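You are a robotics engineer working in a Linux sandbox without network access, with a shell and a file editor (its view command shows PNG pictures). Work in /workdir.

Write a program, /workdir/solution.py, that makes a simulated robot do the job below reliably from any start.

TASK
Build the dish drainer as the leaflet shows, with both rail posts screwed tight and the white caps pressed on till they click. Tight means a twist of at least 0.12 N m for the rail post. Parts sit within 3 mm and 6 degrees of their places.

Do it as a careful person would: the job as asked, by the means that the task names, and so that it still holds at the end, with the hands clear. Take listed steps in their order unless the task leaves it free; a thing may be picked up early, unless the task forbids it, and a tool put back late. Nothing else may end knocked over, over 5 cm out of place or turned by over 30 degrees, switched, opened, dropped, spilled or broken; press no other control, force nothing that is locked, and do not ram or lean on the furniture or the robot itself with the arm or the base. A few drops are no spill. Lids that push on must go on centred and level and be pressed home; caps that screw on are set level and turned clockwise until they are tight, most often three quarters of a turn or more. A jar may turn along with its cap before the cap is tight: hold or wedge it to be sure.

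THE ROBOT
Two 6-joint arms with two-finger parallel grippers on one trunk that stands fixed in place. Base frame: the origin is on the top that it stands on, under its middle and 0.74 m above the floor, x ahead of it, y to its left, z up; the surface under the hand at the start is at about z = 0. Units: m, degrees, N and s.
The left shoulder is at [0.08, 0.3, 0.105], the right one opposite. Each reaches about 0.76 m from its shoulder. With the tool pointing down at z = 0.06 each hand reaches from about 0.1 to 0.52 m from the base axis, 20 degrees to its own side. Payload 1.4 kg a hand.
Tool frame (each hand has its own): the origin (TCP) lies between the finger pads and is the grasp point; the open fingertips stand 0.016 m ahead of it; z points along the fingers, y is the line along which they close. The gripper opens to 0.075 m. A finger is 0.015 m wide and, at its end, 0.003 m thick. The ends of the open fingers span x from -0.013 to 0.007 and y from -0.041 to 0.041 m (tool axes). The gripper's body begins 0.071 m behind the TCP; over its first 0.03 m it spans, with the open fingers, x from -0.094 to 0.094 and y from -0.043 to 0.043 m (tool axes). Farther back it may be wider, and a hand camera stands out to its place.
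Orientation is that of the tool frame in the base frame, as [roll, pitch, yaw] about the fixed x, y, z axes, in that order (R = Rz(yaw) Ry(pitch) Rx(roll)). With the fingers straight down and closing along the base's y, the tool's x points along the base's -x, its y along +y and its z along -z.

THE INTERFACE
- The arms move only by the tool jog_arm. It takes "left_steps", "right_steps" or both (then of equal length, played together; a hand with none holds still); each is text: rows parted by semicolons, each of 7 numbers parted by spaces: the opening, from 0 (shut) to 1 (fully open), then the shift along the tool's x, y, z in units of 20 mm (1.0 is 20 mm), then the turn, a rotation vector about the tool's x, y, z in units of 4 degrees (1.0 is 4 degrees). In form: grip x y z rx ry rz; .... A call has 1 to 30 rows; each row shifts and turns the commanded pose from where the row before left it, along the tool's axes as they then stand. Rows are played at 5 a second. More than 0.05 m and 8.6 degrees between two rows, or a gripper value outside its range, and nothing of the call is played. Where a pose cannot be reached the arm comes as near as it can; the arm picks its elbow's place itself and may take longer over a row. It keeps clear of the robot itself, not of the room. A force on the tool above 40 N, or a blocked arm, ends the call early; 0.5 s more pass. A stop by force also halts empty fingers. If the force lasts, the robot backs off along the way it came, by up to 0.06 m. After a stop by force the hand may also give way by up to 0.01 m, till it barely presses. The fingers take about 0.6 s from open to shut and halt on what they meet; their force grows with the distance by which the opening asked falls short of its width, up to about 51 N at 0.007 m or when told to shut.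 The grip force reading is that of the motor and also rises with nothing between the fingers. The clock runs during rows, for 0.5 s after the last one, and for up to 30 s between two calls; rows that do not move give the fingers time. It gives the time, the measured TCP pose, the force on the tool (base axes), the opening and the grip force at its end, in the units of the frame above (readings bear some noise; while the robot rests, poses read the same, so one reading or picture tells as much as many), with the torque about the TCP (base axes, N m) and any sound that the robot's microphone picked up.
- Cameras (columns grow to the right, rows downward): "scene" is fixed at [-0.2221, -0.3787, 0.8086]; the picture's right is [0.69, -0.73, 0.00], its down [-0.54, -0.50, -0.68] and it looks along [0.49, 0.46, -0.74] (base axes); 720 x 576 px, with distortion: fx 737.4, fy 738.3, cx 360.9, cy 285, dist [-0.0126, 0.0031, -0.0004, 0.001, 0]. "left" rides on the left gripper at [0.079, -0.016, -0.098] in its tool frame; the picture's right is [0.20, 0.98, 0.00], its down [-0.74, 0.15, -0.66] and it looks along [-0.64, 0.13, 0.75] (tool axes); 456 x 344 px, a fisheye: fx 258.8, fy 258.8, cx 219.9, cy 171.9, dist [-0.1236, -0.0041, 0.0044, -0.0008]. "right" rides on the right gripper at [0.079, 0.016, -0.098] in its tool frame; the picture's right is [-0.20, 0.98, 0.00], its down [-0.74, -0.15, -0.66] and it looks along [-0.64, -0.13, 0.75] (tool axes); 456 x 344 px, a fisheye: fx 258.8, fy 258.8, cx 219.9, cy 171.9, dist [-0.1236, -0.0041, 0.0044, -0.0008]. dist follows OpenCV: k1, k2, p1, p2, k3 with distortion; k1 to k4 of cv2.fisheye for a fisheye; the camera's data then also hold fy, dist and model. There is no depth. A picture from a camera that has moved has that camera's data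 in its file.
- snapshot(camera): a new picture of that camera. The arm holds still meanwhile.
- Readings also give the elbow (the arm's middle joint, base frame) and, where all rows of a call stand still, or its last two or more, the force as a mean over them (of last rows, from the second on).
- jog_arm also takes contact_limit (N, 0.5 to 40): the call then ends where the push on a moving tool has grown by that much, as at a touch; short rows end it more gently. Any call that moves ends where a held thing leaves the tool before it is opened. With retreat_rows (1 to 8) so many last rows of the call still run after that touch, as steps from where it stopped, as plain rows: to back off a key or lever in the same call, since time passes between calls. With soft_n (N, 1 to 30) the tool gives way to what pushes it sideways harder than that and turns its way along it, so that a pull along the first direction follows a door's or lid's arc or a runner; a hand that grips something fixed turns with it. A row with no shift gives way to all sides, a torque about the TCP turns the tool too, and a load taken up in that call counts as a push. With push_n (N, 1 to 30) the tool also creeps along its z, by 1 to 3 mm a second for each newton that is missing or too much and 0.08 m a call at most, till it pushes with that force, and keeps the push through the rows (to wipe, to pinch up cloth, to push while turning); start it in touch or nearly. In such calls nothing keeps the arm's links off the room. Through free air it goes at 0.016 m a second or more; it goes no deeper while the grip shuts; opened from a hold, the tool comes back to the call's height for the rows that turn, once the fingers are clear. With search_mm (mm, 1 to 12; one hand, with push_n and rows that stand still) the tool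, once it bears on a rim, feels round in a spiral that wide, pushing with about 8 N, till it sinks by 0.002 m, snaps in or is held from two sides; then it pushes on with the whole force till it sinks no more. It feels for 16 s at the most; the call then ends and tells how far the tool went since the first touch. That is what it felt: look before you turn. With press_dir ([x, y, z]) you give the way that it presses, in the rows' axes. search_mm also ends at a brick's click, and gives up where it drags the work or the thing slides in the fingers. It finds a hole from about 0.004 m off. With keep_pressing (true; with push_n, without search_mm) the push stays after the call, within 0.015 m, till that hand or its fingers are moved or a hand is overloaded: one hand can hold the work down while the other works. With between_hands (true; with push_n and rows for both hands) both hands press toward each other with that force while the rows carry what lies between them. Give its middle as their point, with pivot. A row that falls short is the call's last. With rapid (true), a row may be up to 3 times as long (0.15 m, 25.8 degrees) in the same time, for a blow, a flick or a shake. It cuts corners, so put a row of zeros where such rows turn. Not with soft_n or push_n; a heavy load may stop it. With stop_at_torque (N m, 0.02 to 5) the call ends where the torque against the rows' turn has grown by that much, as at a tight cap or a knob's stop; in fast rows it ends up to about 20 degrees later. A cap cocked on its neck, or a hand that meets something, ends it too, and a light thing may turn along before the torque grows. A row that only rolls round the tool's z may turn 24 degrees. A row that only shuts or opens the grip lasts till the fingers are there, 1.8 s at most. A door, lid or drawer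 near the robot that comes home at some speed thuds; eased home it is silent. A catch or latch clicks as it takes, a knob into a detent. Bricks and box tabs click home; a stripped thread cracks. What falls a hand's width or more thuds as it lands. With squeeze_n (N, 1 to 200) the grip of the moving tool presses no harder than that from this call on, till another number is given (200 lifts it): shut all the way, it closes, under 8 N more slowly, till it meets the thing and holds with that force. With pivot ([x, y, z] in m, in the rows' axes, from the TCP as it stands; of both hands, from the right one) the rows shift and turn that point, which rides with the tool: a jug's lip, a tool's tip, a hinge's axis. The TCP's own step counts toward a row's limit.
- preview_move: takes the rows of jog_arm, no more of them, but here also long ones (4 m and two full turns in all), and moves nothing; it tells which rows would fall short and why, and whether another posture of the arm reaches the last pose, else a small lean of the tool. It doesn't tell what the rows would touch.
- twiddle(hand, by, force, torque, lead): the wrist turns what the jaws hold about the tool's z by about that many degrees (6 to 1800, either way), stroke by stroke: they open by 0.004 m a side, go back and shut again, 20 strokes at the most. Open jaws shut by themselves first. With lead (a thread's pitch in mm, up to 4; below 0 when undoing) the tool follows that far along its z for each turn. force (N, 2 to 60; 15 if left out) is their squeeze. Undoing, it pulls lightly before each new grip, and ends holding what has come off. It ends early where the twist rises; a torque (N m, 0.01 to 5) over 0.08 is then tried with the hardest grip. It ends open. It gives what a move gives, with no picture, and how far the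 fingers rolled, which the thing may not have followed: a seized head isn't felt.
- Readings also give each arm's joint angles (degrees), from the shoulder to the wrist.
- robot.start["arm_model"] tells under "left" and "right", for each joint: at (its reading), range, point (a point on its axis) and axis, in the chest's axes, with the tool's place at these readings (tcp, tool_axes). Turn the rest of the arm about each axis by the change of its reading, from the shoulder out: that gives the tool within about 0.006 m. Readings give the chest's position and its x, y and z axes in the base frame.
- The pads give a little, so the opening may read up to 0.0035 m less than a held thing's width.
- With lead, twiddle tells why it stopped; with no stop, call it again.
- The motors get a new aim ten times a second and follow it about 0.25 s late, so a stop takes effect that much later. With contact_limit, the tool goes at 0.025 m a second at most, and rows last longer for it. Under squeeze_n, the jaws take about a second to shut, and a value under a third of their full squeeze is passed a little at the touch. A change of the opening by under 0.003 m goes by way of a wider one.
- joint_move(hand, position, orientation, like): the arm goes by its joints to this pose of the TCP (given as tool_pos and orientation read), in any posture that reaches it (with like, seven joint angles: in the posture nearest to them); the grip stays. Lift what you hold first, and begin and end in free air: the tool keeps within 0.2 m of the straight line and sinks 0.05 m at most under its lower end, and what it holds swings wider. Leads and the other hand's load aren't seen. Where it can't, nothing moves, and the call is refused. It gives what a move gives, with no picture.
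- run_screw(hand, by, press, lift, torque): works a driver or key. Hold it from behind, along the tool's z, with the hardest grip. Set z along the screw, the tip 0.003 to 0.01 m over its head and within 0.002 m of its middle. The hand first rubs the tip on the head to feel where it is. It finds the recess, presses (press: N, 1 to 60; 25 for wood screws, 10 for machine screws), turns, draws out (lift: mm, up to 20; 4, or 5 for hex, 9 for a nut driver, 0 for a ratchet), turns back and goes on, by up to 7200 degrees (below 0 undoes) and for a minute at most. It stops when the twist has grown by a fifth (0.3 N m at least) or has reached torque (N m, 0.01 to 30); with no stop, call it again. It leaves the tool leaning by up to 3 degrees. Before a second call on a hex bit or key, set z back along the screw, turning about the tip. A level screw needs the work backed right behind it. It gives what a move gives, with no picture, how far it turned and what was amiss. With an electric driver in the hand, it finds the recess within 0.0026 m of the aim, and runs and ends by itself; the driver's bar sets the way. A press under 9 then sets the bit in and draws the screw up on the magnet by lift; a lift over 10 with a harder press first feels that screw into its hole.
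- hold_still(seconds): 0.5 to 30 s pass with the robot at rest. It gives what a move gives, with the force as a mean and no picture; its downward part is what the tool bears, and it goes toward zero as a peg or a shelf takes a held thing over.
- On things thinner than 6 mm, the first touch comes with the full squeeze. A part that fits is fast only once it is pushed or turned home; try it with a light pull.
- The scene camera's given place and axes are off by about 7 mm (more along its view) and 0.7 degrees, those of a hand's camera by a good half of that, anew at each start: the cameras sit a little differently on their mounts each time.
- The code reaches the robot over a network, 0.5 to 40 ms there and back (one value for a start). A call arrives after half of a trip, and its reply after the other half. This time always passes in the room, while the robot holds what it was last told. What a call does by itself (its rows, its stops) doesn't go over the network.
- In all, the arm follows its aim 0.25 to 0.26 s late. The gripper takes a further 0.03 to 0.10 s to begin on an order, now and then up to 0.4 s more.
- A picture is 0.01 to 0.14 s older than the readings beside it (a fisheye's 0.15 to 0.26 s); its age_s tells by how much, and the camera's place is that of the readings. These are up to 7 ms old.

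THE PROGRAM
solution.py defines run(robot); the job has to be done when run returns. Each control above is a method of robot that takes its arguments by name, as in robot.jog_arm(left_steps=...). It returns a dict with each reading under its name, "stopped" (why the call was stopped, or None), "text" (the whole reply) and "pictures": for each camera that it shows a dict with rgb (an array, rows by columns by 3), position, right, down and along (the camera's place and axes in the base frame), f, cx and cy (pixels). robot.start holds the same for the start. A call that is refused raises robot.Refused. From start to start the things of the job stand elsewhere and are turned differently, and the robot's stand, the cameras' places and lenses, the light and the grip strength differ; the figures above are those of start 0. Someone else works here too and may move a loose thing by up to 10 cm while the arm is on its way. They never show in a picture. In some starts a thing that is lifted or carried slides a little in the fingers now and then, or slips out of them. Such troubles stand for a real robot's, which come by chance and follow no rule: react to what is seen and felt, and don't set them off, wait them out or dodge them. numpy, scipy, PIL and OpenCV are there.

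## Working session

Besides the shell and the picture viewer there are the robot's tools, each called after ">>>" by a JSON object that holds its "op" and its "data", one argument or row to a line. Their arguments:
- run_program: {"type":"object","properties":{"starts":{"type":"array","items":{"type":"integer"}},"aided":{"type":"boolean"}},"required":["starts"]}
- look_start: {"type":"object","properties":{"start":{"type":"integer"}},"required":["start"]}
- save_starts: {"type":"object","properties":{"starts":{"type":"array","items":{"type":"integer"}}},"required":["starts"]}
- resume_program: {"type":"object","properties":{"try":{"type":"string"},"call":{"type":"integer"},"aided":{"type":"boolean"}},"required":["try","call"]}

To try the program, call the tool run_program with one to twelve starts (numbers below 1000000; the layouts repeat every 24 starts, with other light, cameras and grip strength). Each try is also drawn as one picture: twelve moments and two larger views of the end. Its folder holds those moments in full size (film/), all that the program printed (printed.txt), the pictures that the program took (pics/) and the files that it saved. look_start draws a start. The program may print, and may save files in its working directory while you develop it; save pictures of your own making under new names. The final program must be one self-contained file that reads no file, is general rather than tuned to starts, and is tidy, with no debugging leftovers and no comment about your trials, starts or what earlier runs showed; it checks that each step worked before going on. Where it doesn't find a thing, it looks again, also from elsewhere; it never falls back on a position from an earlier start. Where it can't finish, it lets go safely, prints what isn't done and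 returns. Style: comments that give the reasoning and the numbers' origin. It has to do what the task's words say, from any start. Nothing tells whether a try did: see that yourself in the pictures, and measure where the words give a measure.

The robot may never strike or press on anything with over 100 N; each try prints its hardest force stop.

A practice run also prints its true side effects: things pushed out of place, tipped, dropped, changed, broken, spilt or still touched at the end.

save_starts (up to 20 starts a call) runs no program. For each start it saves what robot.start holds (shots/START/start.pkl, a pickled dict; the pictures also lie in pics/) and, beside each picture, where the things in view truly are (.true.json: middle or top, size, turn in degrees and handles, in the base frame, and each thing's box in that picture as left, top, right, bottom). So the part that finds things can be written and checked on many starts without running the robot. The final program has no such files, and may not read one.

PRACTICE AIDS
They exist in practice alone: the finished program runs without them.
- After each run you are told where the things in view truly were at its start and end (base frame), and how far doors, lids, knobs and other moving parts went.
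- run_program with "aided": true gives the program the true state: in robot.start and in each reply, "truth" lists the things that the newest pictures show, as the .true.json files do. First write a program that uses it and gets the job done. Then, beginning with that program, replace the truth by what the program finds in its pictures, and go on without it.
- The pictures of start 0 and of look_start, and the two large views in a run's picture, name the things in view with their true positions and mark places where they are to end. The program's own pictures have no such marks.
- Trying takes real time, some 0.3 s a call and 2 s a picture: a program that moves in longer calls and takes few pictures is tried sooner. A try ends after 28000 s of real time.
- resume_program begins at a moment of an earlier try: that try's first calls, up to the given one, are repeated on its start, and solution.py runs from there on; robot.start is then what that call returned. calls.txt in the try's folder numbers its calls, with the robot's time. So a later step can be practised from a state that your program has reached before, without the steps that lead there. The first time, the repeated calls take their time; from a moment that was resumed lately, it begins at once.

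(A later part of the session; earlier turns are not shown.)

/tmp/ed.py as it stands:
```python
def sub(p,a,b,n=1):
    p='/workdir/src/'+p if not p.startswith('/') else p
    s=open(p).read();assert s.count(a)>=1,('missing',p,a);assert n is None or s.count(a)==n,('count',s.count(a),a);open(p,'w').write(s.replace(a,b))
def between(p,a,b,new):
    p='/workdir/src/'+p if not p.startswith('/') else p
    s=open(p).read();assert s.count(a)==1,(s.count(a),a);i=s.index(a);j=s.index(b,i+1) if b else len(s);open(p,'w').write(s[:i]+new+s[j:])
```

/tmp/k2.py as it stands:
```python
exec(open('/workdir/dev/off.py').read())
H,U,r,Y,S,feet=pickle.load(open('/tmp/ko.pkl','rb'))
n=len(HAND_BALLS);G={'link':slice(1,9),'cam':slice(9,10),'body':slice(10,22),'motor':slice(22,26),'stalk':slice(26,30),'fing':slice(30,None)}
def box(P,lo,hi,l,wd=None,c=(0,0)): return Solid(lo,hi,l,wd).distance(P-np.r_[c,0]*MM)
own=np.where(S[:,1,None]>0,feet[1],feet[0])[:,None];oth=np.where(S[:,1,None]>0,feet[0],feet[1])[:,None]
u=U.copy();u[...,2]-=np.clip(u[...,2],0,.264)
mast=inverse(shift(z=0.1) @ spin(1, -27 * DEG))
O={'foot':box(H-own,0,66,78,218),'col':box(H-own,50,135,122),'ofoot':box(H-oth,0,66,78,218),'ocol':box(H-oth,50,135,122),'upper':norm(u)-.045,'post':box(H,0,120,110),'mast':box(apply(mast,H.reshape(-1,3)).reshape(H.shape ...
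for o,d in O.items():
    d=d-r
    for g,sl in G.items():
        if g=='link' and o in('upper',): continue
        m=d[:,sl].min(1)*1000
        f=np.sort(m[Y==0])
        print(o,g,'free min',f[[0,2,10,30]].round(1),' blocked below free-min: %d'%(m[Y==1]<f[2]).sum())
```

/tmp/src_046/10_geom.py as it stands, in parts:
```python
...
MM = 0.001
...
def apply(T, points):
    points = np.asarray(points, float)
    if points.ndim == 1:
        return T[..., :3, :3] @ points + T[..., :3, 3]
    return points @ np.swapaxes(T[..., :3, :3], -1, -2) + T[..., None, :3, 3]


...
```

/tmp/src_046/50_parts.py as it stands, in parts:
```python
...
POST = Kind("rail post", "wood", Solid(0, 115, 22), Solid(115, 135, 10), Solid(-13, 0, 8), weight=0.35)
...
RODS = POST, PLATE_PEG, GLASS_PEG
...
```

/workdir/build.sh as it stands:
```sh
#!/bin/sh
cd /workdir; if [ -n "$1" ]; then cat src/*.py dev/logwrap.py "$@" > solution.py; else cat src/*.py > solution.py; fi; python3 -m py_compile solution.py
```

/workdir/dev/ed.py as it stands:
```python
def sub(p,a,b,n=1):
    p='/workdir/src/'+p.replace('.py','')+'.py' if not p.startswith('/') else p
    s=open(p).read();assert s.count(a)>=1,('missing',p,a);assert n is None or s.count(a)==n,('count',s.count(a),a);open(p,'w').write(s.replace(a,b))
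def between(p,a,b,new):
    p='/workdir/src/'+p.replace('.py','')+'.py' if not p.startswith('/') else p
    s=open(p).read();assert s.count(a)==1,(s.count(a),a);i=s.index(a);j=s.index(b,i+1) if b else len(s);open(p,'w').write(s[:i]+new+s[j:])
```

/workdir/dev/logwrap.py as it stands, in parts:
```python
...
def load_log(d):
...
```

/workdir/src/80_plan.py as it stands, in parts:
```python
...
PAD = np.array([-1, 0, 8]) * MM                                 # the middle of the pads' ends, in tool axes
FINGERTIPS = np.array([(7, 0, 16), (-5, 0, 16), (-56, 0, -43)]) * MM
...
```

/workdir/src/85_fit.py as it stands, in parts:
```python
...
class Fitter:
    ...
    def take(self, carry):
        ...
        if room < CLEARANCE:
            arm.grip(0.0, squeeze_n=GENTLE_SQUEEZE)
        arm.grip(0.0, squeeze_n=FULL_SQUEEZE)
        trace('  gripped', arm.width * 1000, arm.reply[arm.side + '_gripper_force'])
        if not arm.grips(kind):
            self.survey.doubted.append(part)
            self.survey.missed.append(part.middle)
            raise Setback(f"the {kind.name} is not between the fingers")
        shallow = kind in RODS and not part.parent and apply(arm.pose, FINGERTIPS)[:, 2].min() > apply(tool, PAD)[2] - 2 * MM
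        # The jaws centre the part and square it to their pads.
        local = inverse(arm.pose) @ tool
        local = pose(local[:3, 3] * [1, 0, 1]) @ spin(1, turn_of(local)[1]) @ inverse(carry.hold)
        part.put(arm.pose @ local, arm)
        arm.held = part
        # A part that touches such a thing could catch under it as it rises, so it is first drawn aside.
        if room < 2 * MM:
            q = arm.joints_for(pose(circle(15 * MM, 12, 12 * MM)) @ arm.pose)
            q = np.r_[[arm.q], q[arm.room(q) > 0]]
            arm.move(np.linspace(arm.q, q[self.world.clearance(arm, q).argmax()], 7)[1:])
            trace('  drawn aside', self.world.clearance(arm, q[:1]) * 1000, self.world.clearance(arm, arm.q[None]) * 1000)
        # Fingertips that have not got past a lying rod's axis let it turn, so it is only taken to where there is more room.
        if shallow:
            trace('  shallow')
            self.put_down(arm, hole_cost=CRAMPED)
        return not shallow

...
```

```bash
cd /workdir; cp /tmp/final_046.py solution.py; tail -n2 /tmp/s1.txt /tmp/s2.txt | cut -c1-200; for d in runs/049_*; do echo $d; grep -E "stud|Setback|Error|END|(glass peg|cap) .* pitch|shallow|^No " $d/out.txt | cut -c1-125; done
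```

```text
==> /tmp/s1.txt <==
[] 1214.6999999999991 669 40.11478638648987 Counter()

==> /tmp/s2.txt <==
[] 2625.9999999999973 1438 57.978084564208984 Counter({'Setback: the base does not show where it was.': 3, 'Setback: the post is not between the fingers.': 2, 'Setback: the cloth rail does not show wh
runs/049_start1004
[127]   stud [-0.07 -0.02  6.09]
[156]   stud [0.55 0.12 5.66]
[201] glass peg right pitch 58.00 cost 5.13 [ 239.5  -128.66    6.04] to [313.36  -6.29  77.5 ] t 416.60
[209]   shallow
[215] glass peg right pitch 58.00 cost 5.17 [ 349.54 -204.25    6.  ] to [313.36  -6.29  77.5 ] t 443.40
[225]   shallow
[232] glass peg right pitch 58.00 cost 5.22 [ 376.03 -280.76    6.  ] to [313.36  -6.29  77.5 ] t 472.10
[259] glass peg right pitch 58.00 cost 4.01 [-128.21 -229.66    5.96] to [237.19   4.83  77.5 ] t 514.70
[266]   shallow
[273] glass peg right pitch 58.00 cost 3.77 [ 362.33 -271.56    6.  ] to [237.19   4.83  77.5 ] t 551.20
[281]   shallow
[288] glass peg right pitch 58.00 cost 4.67 [133.92  33.94   6.  ] to [237.19   4.83  77.5 ] t 578.60
[312] glass peg right pitch -62.00 cost 9.09 [ 134.44 -148.42    5.95] to [ 269.08 -214.51   73.56] t 614.40
[333] glass peg right pitch 18.00 cost 1.55 [ 267.65 -215.65   73.51] to [227.84 -60.06  77.5 ] t 656.50
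[356] cap left pitch 26.00 cost 3.14 [ 151.75 -127.43    9.11] to [310.58  -5.83 142.  ] t 301.10
Setback: the cap does not click on this end of the glass peg.
[384] glass peg left pitch 66.00 cost 17.47 [311.13  -5.61  77.5 ] to [156.13 149.61   6.  ] t 756.40
[398] glass peg left pitch 58.00 cost 6.49 [156.13 149.61   6.  ] to [ 211.48 -210.23   73.42] t 790.40
[406]   shallow
[412] glass peg left pitch 58.00 cost 6.49 [152.44 165.98   6.  ] to [ 211.48 -210.23   73.42] t 817.60
[431] glass peg right pitch 18.00 cost 2.50 [ 208.93 -210.45   74.28] to [311.13  -5.61  77.5 ] t 701.50
[436] glass peg right pitch 18.00 cost 2.49 [ 208.67 -199.07   72.86] to [311.13  -5.61  77.5 ] t 863.10
[462] cap right pitch 26.00 cost 3.14 [139.91   0.07   9.  ] to [310.95  -4.69 142.  ] t 899.90
[480] cap right pitch 26.00 cost 3.11 [ 417.63 -254.8     9.12] to [237.2    5.03 142.  ] t 931.00
[499] cap left pitch -14.00 cost 12.88 [114.08 203.42   9.08] to [137.47  79.86   9.  ] t 866.40
[515] cap right pitch 26.00 cost 3.13 [137.47  79.86   9.  ] to [227.01 -59.06 142.  ] t 990.80
[538] END missing [] 1008.00
runs/049_start68
Setback: the left arm was held up (stopped in row 12 (left hand): the held thing left the tool; the commanded pose is now the
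Setback: the left arm was held up (stopped in row 3 (left hand): the held thing left the tool; the commanded pose is now the 
[219]   stud [-1.61  3.94  4.45]
[253]   shallow
[306]   stud [-2.78 -0.22  5.53]
[355] glass peg right pitch 58.00 cost 5.55 [ 237.98 -128.06    5.94] to [313.24  -3.85  77.5 ] t 729.10
[358] glass peg right pitch 58.00 cost 6.05 [-128.62 -228.93    6.05] to [313.24  -3.85  77.5 ] t 738.50
[365]   shallow
[372] glass peg right pitch 58.00 cost 5.52 [ 351.44 -230.99    6.  ] to [313.24  -3.85  77.5 ] t 770.60
[382]   shallow
[393] glass peg right pitch 26.00 cost 2.53 [ 271.04 -219.68   74.45] to [313.24  -3.85  77.5 ] t 804.20
[416] glass peg right pitch 58.00 cost 5.58 [ 243.89 -117.67    6.15] to [240.22   4.91  77.5 ] t 843.20
[424]   shallow
[430] glass peg right pitch 58.00 cost 4.73 [ 300.8 -177.1    6. ] to [240.22   4.91  77.5 ] t 867.90
[438]   shallow
[444] glass peg right pitch 58.00 cost 3.83 [ 263.04 -137.92    6.  ] to [240.22   4.91  77.5 ] t 887.90
[452]   shallow
[458] glass peg right pitch 58.00 cost 4.95 [ 214.05 -120.97    6.  ] to [240.22   4.91  77.5 ] t 908.00
[466]   shallow
[472] glass peg right pitch 58.00 cost 3.85 [ 363.18 -255.43    6.  ] to [240.22   4.91  77.5 ] t 931.50
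[480]   shallow
[486] glass peg right pitch 58.00 cost 3.84 [ 309.56 -162.67    6.  ] to [240.22   4.91  77.5 ] t 956.10
[493]   shallow
[499] glass peg right pitch 58.00 cost 4.00 [ 336.56 -186.35    6.  ] to [240.22   4.91  77.5 ] t 976.00
[507]   shallow
[513] glass peg right pitch 58.00 cost 4.01 [ 290.48 -170.09    6.  ] to [240.22   4.91  77.5 ] t 996.80
[521]   shallow
[531] glass peg right pitch 18.00 cost 1.56 [ 263.6  -217.23   74.37] to [240.22   4.91  77.5 ] t 1026.40
[557] glass peg right pitch 58.00 cost 9.47 [ 132.65 -147.96    5.94] to [229.52 -58.25  77.5 ] t 1066.30
[564]   shallow
[571] glass peg right pitch -46.00 cost 5.09 [ 368.55 -201.42    6.  ] to [229.52 -58.25  77.5 ] t 1098.20
[597] cap left pitch 26.00 cost 3.15 [ 150.04 -127.43    9.07] to [313.24  -4.79 142.  ] t 505.50
[617] cap right pitch 26.00 cost 3.14 [ 416.59 -254.24    8.91] to [239.35   5.84 142.  ] t 1150.10
Setback: the cap does not click on this end of the glass peg.
[672] glass peg left pitch 58.00 cost 13.45 [237.08   6.99  77.5 ] to [152.12 129.42   6.  ] t 1190.40
[687] glass peg left pitch 66.00 cost 6.55 [152.12 129.42   6.  ] to [236.85   6.23  77.5 ] t 1317.50
[695]   shallow
[702] glass peg left pitch 58.00 cost 5.11 [170.55 214.9    6.  ] to [236.85   6.23  77.5 ] t 1352.50
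[710]   shallow
[716] glass peg left pitch 58.00 cost 5.11 [152.14 161.9    6.  ] to [236.85   6.23  77.5 ] t 1373.90
[724]   shallow
[731] glass peg left pitch 58.00 cost 5.82 [ 239.16 -138.39    6.  ] to [236.85   6.23  77.5 ] t 1401.20
[741]   shallow
[748] glass peg left pitch 58.00 cost 5.13 [169.79 237.83   6.  ] to [236.85   6.23  77.5 ] t 1431.00
[757]   shallow
[763] glass peg left pitch 58.00 cost 5.11 [172.88 183.7    6.  ] to [236.85   6.23  77.5 ] t 1452.20
[771]   shallow
[777] glass peg left pitch 58.00 cost 5.14 [144.07 153.5    6.  ] to [236.85   6.23  77.5 ] t 1472.50
[785]   shallow
[792] glass peg left pitch 58.00 cost 6.23 [ 200.3  -133.37    6.  ] to [236.85   6.23  77.5 ] t 1502.30
[800]   shallow
[806] glass peg left pitch 58.00 cost 5.20 [168.81 196.47   6.  ] to [236.85   6.23  77.5 ] t 1527.70
[814]   shallow
[820] glass peg left pitch 58.00 cost 5.11 [161.64 184.82   6.  ] to [236.85   6.23  77.5 ] t 1548.20
[828]   shallow
[834] glass peg left pitch 58.00 cost 5.13 [159.88 173.79   6.  ] to [236.85   6.23  77.5 ] t 1568.20
[842]   shallow
[848] glass peg left pitch 58.00 cost 5.14 [179.19 207.88   6.  ] to [236.85   6.23  77.5 ] t 1587.80
[856]   shallow
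[862] glass peg left pitch 58.00 cost 5.09 [152.62 179.72   6.  ] to [236.85   6.23  77.5 ] t 1608.60
[872]   shallow
[878] glass peg left pitch 58.00 cost 5.11 [176.24 193.57   6.  ] to [236.85   6.23  77.5 ] t 1630.40
[886]   shallow
[892] glass peg left pitch 58.00 cost 5.11 [164.71 199.09   6.  ] to [236.85   6.23  77.5 ] t 1650.70
[900]   shallow
[908] END missing ['glass peg', 'cap', 'cap'] 1680.00
runs/049_start92
[120]   stud [ 0.04 -0.29  5.99]
[134]   shallow
[179]   stud [ 0.6  -0.02  6.54]
Setback: the cloth rail does not show where it was.
[242] glass peg left pitch -46.00 cost 5.67 [ 238.42 -129.14    6.02] to [311.29  -7.08  77.5 ] t 465.40
[269] glass peg right pitch 58.00 cost 4.88 [-128.16 -229.96    6.03] to [234.49   2.22  77.5 ] t 501.20
[279]   shallow
[286] glass peg right pitch 58.00 cost 4.32 [ 350.75 -274.64    6.  ] to [234.49   2.22  77.5 ] t 586.10
[310] glass peg right pitch -62.00 cost 9.10 [ 133.09 -149.59    5.99] to [ 267.39 -215.22   73.6 ] t 624.00
[327] glass peg right pitch 18.00 cost 1.54 [ 271.89 -219.89   73.37] to [225.55 -61.28  77.5 ] t 659.00
[350] cap left pitch 26.00 cost 3.15 [ 151.   -128.33    9.03] to [308.26  -6.99 142.  ] t 553.30
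[368] cap right pitch 26.00 cost 3.11 [ 417.61 -254.83    9.15] to [234.16   2.71 142.  ] t 718.40
[389] cap right pitch 34.00 cost 14.01 [112.99 201.86   9.13] to [225.36 -61.18 142.  ] t 774.10
Setback: the right arm was held up (out of reach).
[395] cap left pitch -6.00 cost 29.36 [109.28 205.9   10.04] to [138.23  42.67   9.  ] t 742.00
[410] cap right pitch 26.00 cost 3.13 [138.23  42.67   9.  ] to [225.36 -61.18 142.  ] t 812.50
[431] END missing [] 859.00
```

```bash
cd /workdir; for f in runs/049_*/out.txt runs/042_start1[46]*/out.txt runs/033_start{92,116}/out.txt runs/032_start68/out.txt; do echo -n "$f: "; awk '/pitch/{k=substr($2,1,1) substr($3,1,1)} /  at \[/{match($0,/tips [-0-9.]+/);t=substr($0,RSTART+5,RLENGTH-5); if(t+0<20 && (k=="gp"||k=="rp")) printf "%s:%s ",k,t} /shallow/{printf "(S) "} /offer side/{if(k=="gp"||k=="rp")printf "o"}' $f; echo; done; grep -v "  base \|settle\|    end\|fallen\|in hole\|guess\|darker\|holder \[" runs/049_start68/out.txt | sed -n 2,48p | cut -c1-125
```

```text
runs/049_start1004/out.txt: rp:1.04 orp:7.27 ogp:3.61 (S) gp:3.41 (S) gp:2.54 ogp:3.22 (S) gp:3.61 (S) gp:2.31 ogp:2.88 oogp:3.54 (S) gp:3.15 oo
runs/049_start68/out.txt: rp:0.42 rp:4.79 oorp:-1.05 oorp:12.62 (S) rp:1.52 oogp:3.89 (S) gp:3.75 (S) oogp:3.80 (S) gp:3.61 (S) gp:3.81 (S) gp:3.79 (S) gp:4.22 (S) gp:4.19 (S) gp:3.57 (S) gp:3.96 (S) oogp:4.39 (S) gp:2.03 ogp:3.00 (S) gp:4.58 (S) gp:4.23 (S) gp:3.63 (S) gp:4.48 (S) gp:4.64 (S) gp:4.62 (S) gp:4.52 (S) gp:3.95 (S) gp:4.33 (S) gp:4.04 (S) gp:4.48 (S) gp:4.46 (S) gp:4.12 (S) gp:4.47 (S) 
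runs/049_start92/out.txt: rp:0.40 orp:11.45 (S) rp:3.32 rp:4.18 ogp:2.59 ogp:4.29 (S) gp:2.92 ogp:2.20 oo
runs/042_start140/out.txt: rp:3.29 orp:12.93 ooorp:7.72 rp:8.19 
runs/042_start164/out.txt: rp:2.84 orp:8.65 ogp:2.19 ogp:3.33 ogp:2.14 o
runs/033_start92/out.txt: rp:1.51 oorp:11.84 orp:0.76 oogp:1.70 ogp:3.15 ogp:1.84 o
runs/033_start116/out.txt: rp:-0.35 orp:6.12 oogp:2.06 ogp:3.74 ogp:3.01 o
runs/032_start68/out.txt: rp:4.20 orp:4.98 ogp:3.90 ogp:3.40 ogp:2.80 oo
[100] rail post left pitch 50.00 cost 5.90 [ 220.32 -199.33   33.01] to [392.58 186.75  85.5 ] t 210.10
[104]   sight rail post 0.84 [ 221.09 -197.47   32.04] [0.55 2.17] [47.54 31.98]
[109]   at [ 0.26 -1.69 -1.43] tips 0.42 [ 1.6 -0.5  2.4]
[110]   gripped 20.60 58.30
[114] SETBACK
Setback: the left arm was held up (stopped in row 12 (left hand): the held thing left the tool; the commanded pose is now the
The rail post has slipped out of the left hand.
[115] locate rail post [ 336.1  -104.4   102.24]
[128] rail post right pitch 74.00 cost 11.70 [ 272.3  -179.47   11.01] to [248.02  45.05  85.5 ] t 287.50
[131]   sight rail post 0.89 [ 271.56 -179.62   11.31] [-0.67  0.31] [56.63 -8.73]
[134]   at [-0.35 -0.57  3.04] tips 4.79 [ 0.5 -1.   6.4]
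[135]   gripped 20.60 58.30
[139]   held 0.93 [-0.39 -2.68  0.11] [-0.    0.13  0.18]
[139]   offer side -1 (-5, 0) give [-6.61 -0.59 11.71] [4.06 8.46] lever 110.72 K [1.7  0.01 1.04]
[145]   pressed 6.00 [-3.16 -2.12 -0.16] [-0.26 -0.9 ] [1.3 3.4 1.4] False
[146] rail post left pitch 18.00 cost 2.50 [247.8   45.46  85.5 ] to [392.37 187.15  85.5 ] t 267.20
[151]   sight rail post 0.73 [246.65  45.77  85.16] [-1.03 -0.01] [-0.23  0.3 ]
[153]   at [0.74 0.23 0.63] tips 85.74 [ 2.2 -1.6  2.6]
[154]   gripped 20.60 58.10
[158]   held 0.74 [-0.1   0.99  0.31] [-0.    0.13  0.05]
[158]   offer side -1 (-5, 0) give [-4.82  0.28  3.71] [12.53  9.13] lever 95.53 K [ 0.21 -0.01  0.54]
[163] SETBACK
Setback: the left arm was held up (stopped in row 3 (left hand): the held thing left the tool; the commanded pose is now the 
The rail post has slipped out of the left hand.
[164] locate rail post [376.86 192.8   90.46]
[178] rail post left pitch -38.00 cost 5.07 [317.11 217.38  38.97] to [247.96  46.78  85.5 ] t 386.80
[182]   sight rail post 0.74 [318.95 216.46  38.19] [ 1.77 -1.37] [-56.69   8.31]
[184]   at [-0.46  0.23 -0.47] tips -1.05 [-0.1  1.3  2.3]
[185]   gripped 20.60 58.10
[190]   held 0.61 [ 0.02  0.02 -0.02] [-0.    0.    0.78]
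[190]   offer side 1 (-5, 0) give [-2.49 -1.06  4.45] [2.83 6.39] lever 64.23 K [0.48 0.13 0.52]
[195]   pressed 6.00 [ 0.26  2.49 -0.26] [-0.28  0.44] [4.3 0.  3.1] False
[196] rail post left pitch 18.00 cost 2.63 [247.82  46.42  85.5 ] to [392.87 187.61  85.5 ] t 436.10
[201]   sight rail post 0.66 [247.53  48.45  85.  ] [-0.58  1.54] [-0.38  0.35]
[204]   at [0.62 0.57 0.58] tips 85.65 [ 3.  -3.3  0.9]
[205]   gripped 20.60 58.40
[210]   held 0.68 [ 0.54 -0.32  0.22] [-0.    0.07  0.21]
[210]   offer side -1 (-5, 0) give [-4.43 -1.24  3.61] [11.63 10.05] lever 95.21 K [0.2  0.03 0.53]
[215]   started [-3.18  4.61  4.76] [-4.8  1.3  4.3]
[218]   wiggled rail post 2.21
[219]   held 0.62 [-0.73 -2.33 -0.02] [-0.   -0.05  1.24]
[219]   stud [-1.61  3.94  4.45]
[220] no plan [inf, inf, inf, 18.1] [0.4, 0.3]
[220] shove rail post 75 right -0.12 [ 254.23 -345.9    24.94] [ 239.23 -319.92   24.94] [-0.34  0.16 -0.93]
[225]   sight rail post 0.83 [ 246.67 -323.68   11.89] [ 2.84 -1.53] [56.9   6.75]
[228] locate rail post [ 246.67 -323.68   11.89]
[243] rail post right pitch 82.00 cost 25.92 [ 242.57 -309.22   11.01] to [ 360.65 -229.75   11.  ] t 526.00
```

```bash
cd /workdir; cat > /tmp/e.py <<'E'
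exec(open('/workdir/dev/ed.py').read())
sub('85_fit','''shallow = kind in RODS and not part.parent and apply(arm.pose, FINGERTIPS)[:, 2].min() > apply(tool, PAD)[2] - 2 * MM''','''shallow = kind is POST and not part.parent and apply(arm.pose, FINGERTIPS)[:, 2].min() > apply(tool, PAD)[2]''')
sub('85_fit',"past a lying rod's axis","past a lying post's axis")
E
python3 /tmp/e.py; grep -E "^\[(159|16[0-3])\]" runs/049_start68/out.txt | cut -c1-110; cat > /tmp/o7.py <<'E'
exec(open('/workdir/dev/off.py').read())
log=load_log('/workdir/runs/049_start68')
for i in (110,111,112,113,114,154,155,156,157,159,160,161,162,163): r=log[i][2];print(i,log[i][0][:5],r['clock'],r['left_tool_pos'],r['left_gripper_width'],r['left_gripper_force'],r['left_ft_force'],r.get('heard'))
E
python3 /tmp/o7.py
```

```text
[159]       settle 0 [-0.24  1.1   0.32] [ 0.22 -0.1   0.    0.11 -0.02  0.21]
[160]       settle 1 [ 0.47 -0.02  0.33] [-0.1   0.13 -0.2   0.1   0.14 -0.04]
[161]     end [-6.52 -0.64 -2.43] [12.23  0.06] [-1.06  0.56  2.3 ]
[163] SETBACK
110 jog_a 254.3 [0.2179, -0.1906, 0.0404] 0.0206 58.3 [-0.2, 1.5, 0.3] None
111 jog_a 255.9 [0.2178, -0.1901, 0.0565] 0.0202 58.3 [0.1, -1.4, -2.1] None
112 joint 256.7 [0.2182, -0.1899, 0.0561] 0.0202 57.4 [0.3, -0.1, 0.1] None
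113 jog_a 259.6 [0.3331, -0.0968, 0.1029] 0.0 29.4 [-2.2, 3.2, -2.7] None
114 joint 260.3 [0.3289, -0.0965, 0.1004] 0.0 29.8 [1.2, 0.1, -1.1] None
154 jog_a 348.0 [0.2444, 0.0566, 0.1149] 0.0206 58.1 [-0.2, -0.8, 0.3] None
155 jog_a 350.2 [0.2448, 0.057, 0.1488] 0.0206 58.1 [-2.2, 2.4, -3.1] None
156 joint 351.0 [0.2447, 0.0574, 0.1488] 0.0206 57.8 [-1.0, 0.7, -0.3] None
157 jog_a 354.0 [0.37, 0.1958, 0.1366] 0.0206 58.0 [3.0, -2.0, 1.8] None
159 jog_a 356.2 [0.3696, 0.1967, 0.1275] 0.0206 57.7 [3.5, -1.9, 1.8] None
160 jog_a 357.2 [0.369, 0.1981, 0.1275] 0.0206 58.4 [2.3, -1.0, 0.7] None
161 jog_a 358.5 [0.3705, 0.1981, 0.1202] 0.0007 0.1 [0.9, -0.8, 2.3] None
162 jog_a 359.6 [0.3629, 0.1998, 0.1164] 0.0 33.6 [-0.4, -1.1, 0.2] None
163 joint 360.4 [0.364, 0.1994, 0.1167] 0.0 33.4 [1.3, 0.1, 1.1] None
```

```bash
cd /workdir && ./build.sh dev/k2.py && timeout 500 python3 dev/smoke.py 13 0.05 | tail -5; cat final.sh
```

```text
[] 1214.6999999999991 669 43.65091109275818 Counter()
#!/bin/sh
# builds the tidy solution.py (no trace lines)
cd /workdir; cat src/*.py | grep -v -E '^\s*trace\(|# trace$' > solution.py; python3 -m py_compile solution.py; grep -n -E 'trace|checkpoint' solution.py; python3 dev/unused.py
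```

```bash
cd /workdir && ./final.sh; awk 'length>130' solution.py | wc -l; wc -l solution.py; python3 -c "import solution"; grep -n -i -E "shallow" solution.py; diff /tmp/final_046.py solution.py | head -200
```

```text
2424 lines; longest 129 0
0
2423 solution.py
2004:        shallow = kind is POST and not part.parent and apply(arm.pose, FINGERTIPS)[:, 2].min() > apply(tool, PAD)[2]
2016:        if shallow:
2018:        return not shallow
1285,1286c1285,1287
<     def darker(self, points, size, views):
<         """Which of the points has the darkest spot within a patch of this size round it."""
---
>     def darker(self, choices, size, views):
>         """Which of the choices, each a point or some points, has the darkest spots within patches of this size."""
>         points = np.reshape(choices, (-1, 3))
1293c1294
<         return total.argmin()
---
>         return total.reshape(len(choices), -1).sum(1).argmin()
1501a1503,1507
>         if supports.max() < STILL_THERE:
>             # An empty holder tells which way round it is by its dark holes.
>             holes = np.array([np.r_[part.local[:2, 3], holder.kind.high] for part in parts])
>             with world.without(holder):
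>                 supports, parts, place = trials[self.eyes.darker([apply(trial[2], holes) for trial in trials], 4 * MM, views)]
1749c1755,1756
<         self.world, self.shunned = world, []
---
>         # What has failed in the present step: stances, and holes in which a part was to be left for a while.
>         self.world, self.shunned, self.barred = world, [], []
1867c1874,1875
<             return world.distances(site.skin, others, FAR).min() > 15 * MM and norm(site.middle - part.middle) > 0.01
---
>             return (world.distances(site.skin, others, FAR).min() > 15 * MM
>                     and all(norm(site.middle - other.middle) > 10 * MM for other in (part, *self.barred)))
1996c2004
<         shallow = kind in RODS and not part.parent and apply(arm.pose, FINGERTIPS)[:, 2].min() > apply(tool, PAD)[2] - 2 * MM
---
>         shallow = kind is POST and not part.parent and apply(arm.pose, FINGERTIPS)[:, 2].min() > apply(tool, PAD)[2]
2007c2015
<         # Fingertips that have not got past a lying rod's axis let it turn, so it is only taken to where there is more room.
---
>         # Fingertips that have not got past a lying post's axis let it turn, so it is only taken to where there is more room.
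2194,2197c2202,2204
<     @staticmethod
<     def start_thread(arm, site):
<         """Turns the post a little under a push, after which it stands by itself; tells whether it is far enough in."""
<         post, turns = arm.held, spin(2, -np.arange(STROKE_STEP, FIRST_TURN + DEG, STROKE_STEP))
---
>     def start_thread(self, arm, site):
>         """Turns the post a little under a push, after which it stands by itself; tells whether its stud is in the insert."""
>         post, turns = arm.held, spin(2, -np.arange(-STROKE_STEP, FIRST_TURN + DEG, STROKE_STEP))
2199,2201c2206,2217
<         arm.move(arm.joints_for(place @ turns @ inverse(post.local)), forces=-PUSHES[0] * EZ, point=stud, still=1)
<         gap = (post.pose - site.pose)[:3, 3]
<         return gap[2] < THREAD + 5 * MM and norm(gap) < 18 * MM     # a started post reads up to 10 mm off
---
>         path = arm.joints_for(place @ turns @ inverse(post.local))
>         arm.move(path[2:], forces=-PUSHES[0] * EZ, point=stud, still=1)
>         if (post.pose - place)[2, 3] < 5 * MM and norm((post.pose - place)[:2, 3]) < 14 * MM and self.caught(arm):
>             # A stud that has dropped over the base's edge, 20 mm from the insert, feels much the same; a picture tells.
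>             view = self.eyes.look(arm)
>             self.survey.sight_base(view)
>             self.see_held(arm, view)
>             if norm((post.pose - site.pose)[:3, 3] - THREAD * EZ) < 8 * MM:
>                 return True
>         # Should the thread have caught after all, lifting the post would lift the base; so it is turned back first.
>         arm.move(path[::-1], still=1)
>         return False
2206,2207c2222,2224
<         home = self.start_thread(arm, site) if kind is POST and site.final else self.press(arm, site)
<         return home and (kind not in RODS or not site.final or self.caught(arm))
---
>         if kind is POST and site.final:
>             return self.start_thread(arm, site)
>         return self.press(arm, site) and (kind not in RODS or not site.final or self.caught(arm))
2216a2234
>                 self.planner.barred.append(site)
2302c2320
<         self.planner.shunned, self.survey.vouched, self.survey.missed = [], [], []
---
>         self.planner.shunned, self.planner.barred, self.survey.vouched, self.survey.missed = [], [], [], []
```

```bash
cd /workdir && cp solution.py /tmp/final_050.py && rm -rf /tmp/src_050 && cp -r src /tmp/src_050
```

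```text
(no output)
```

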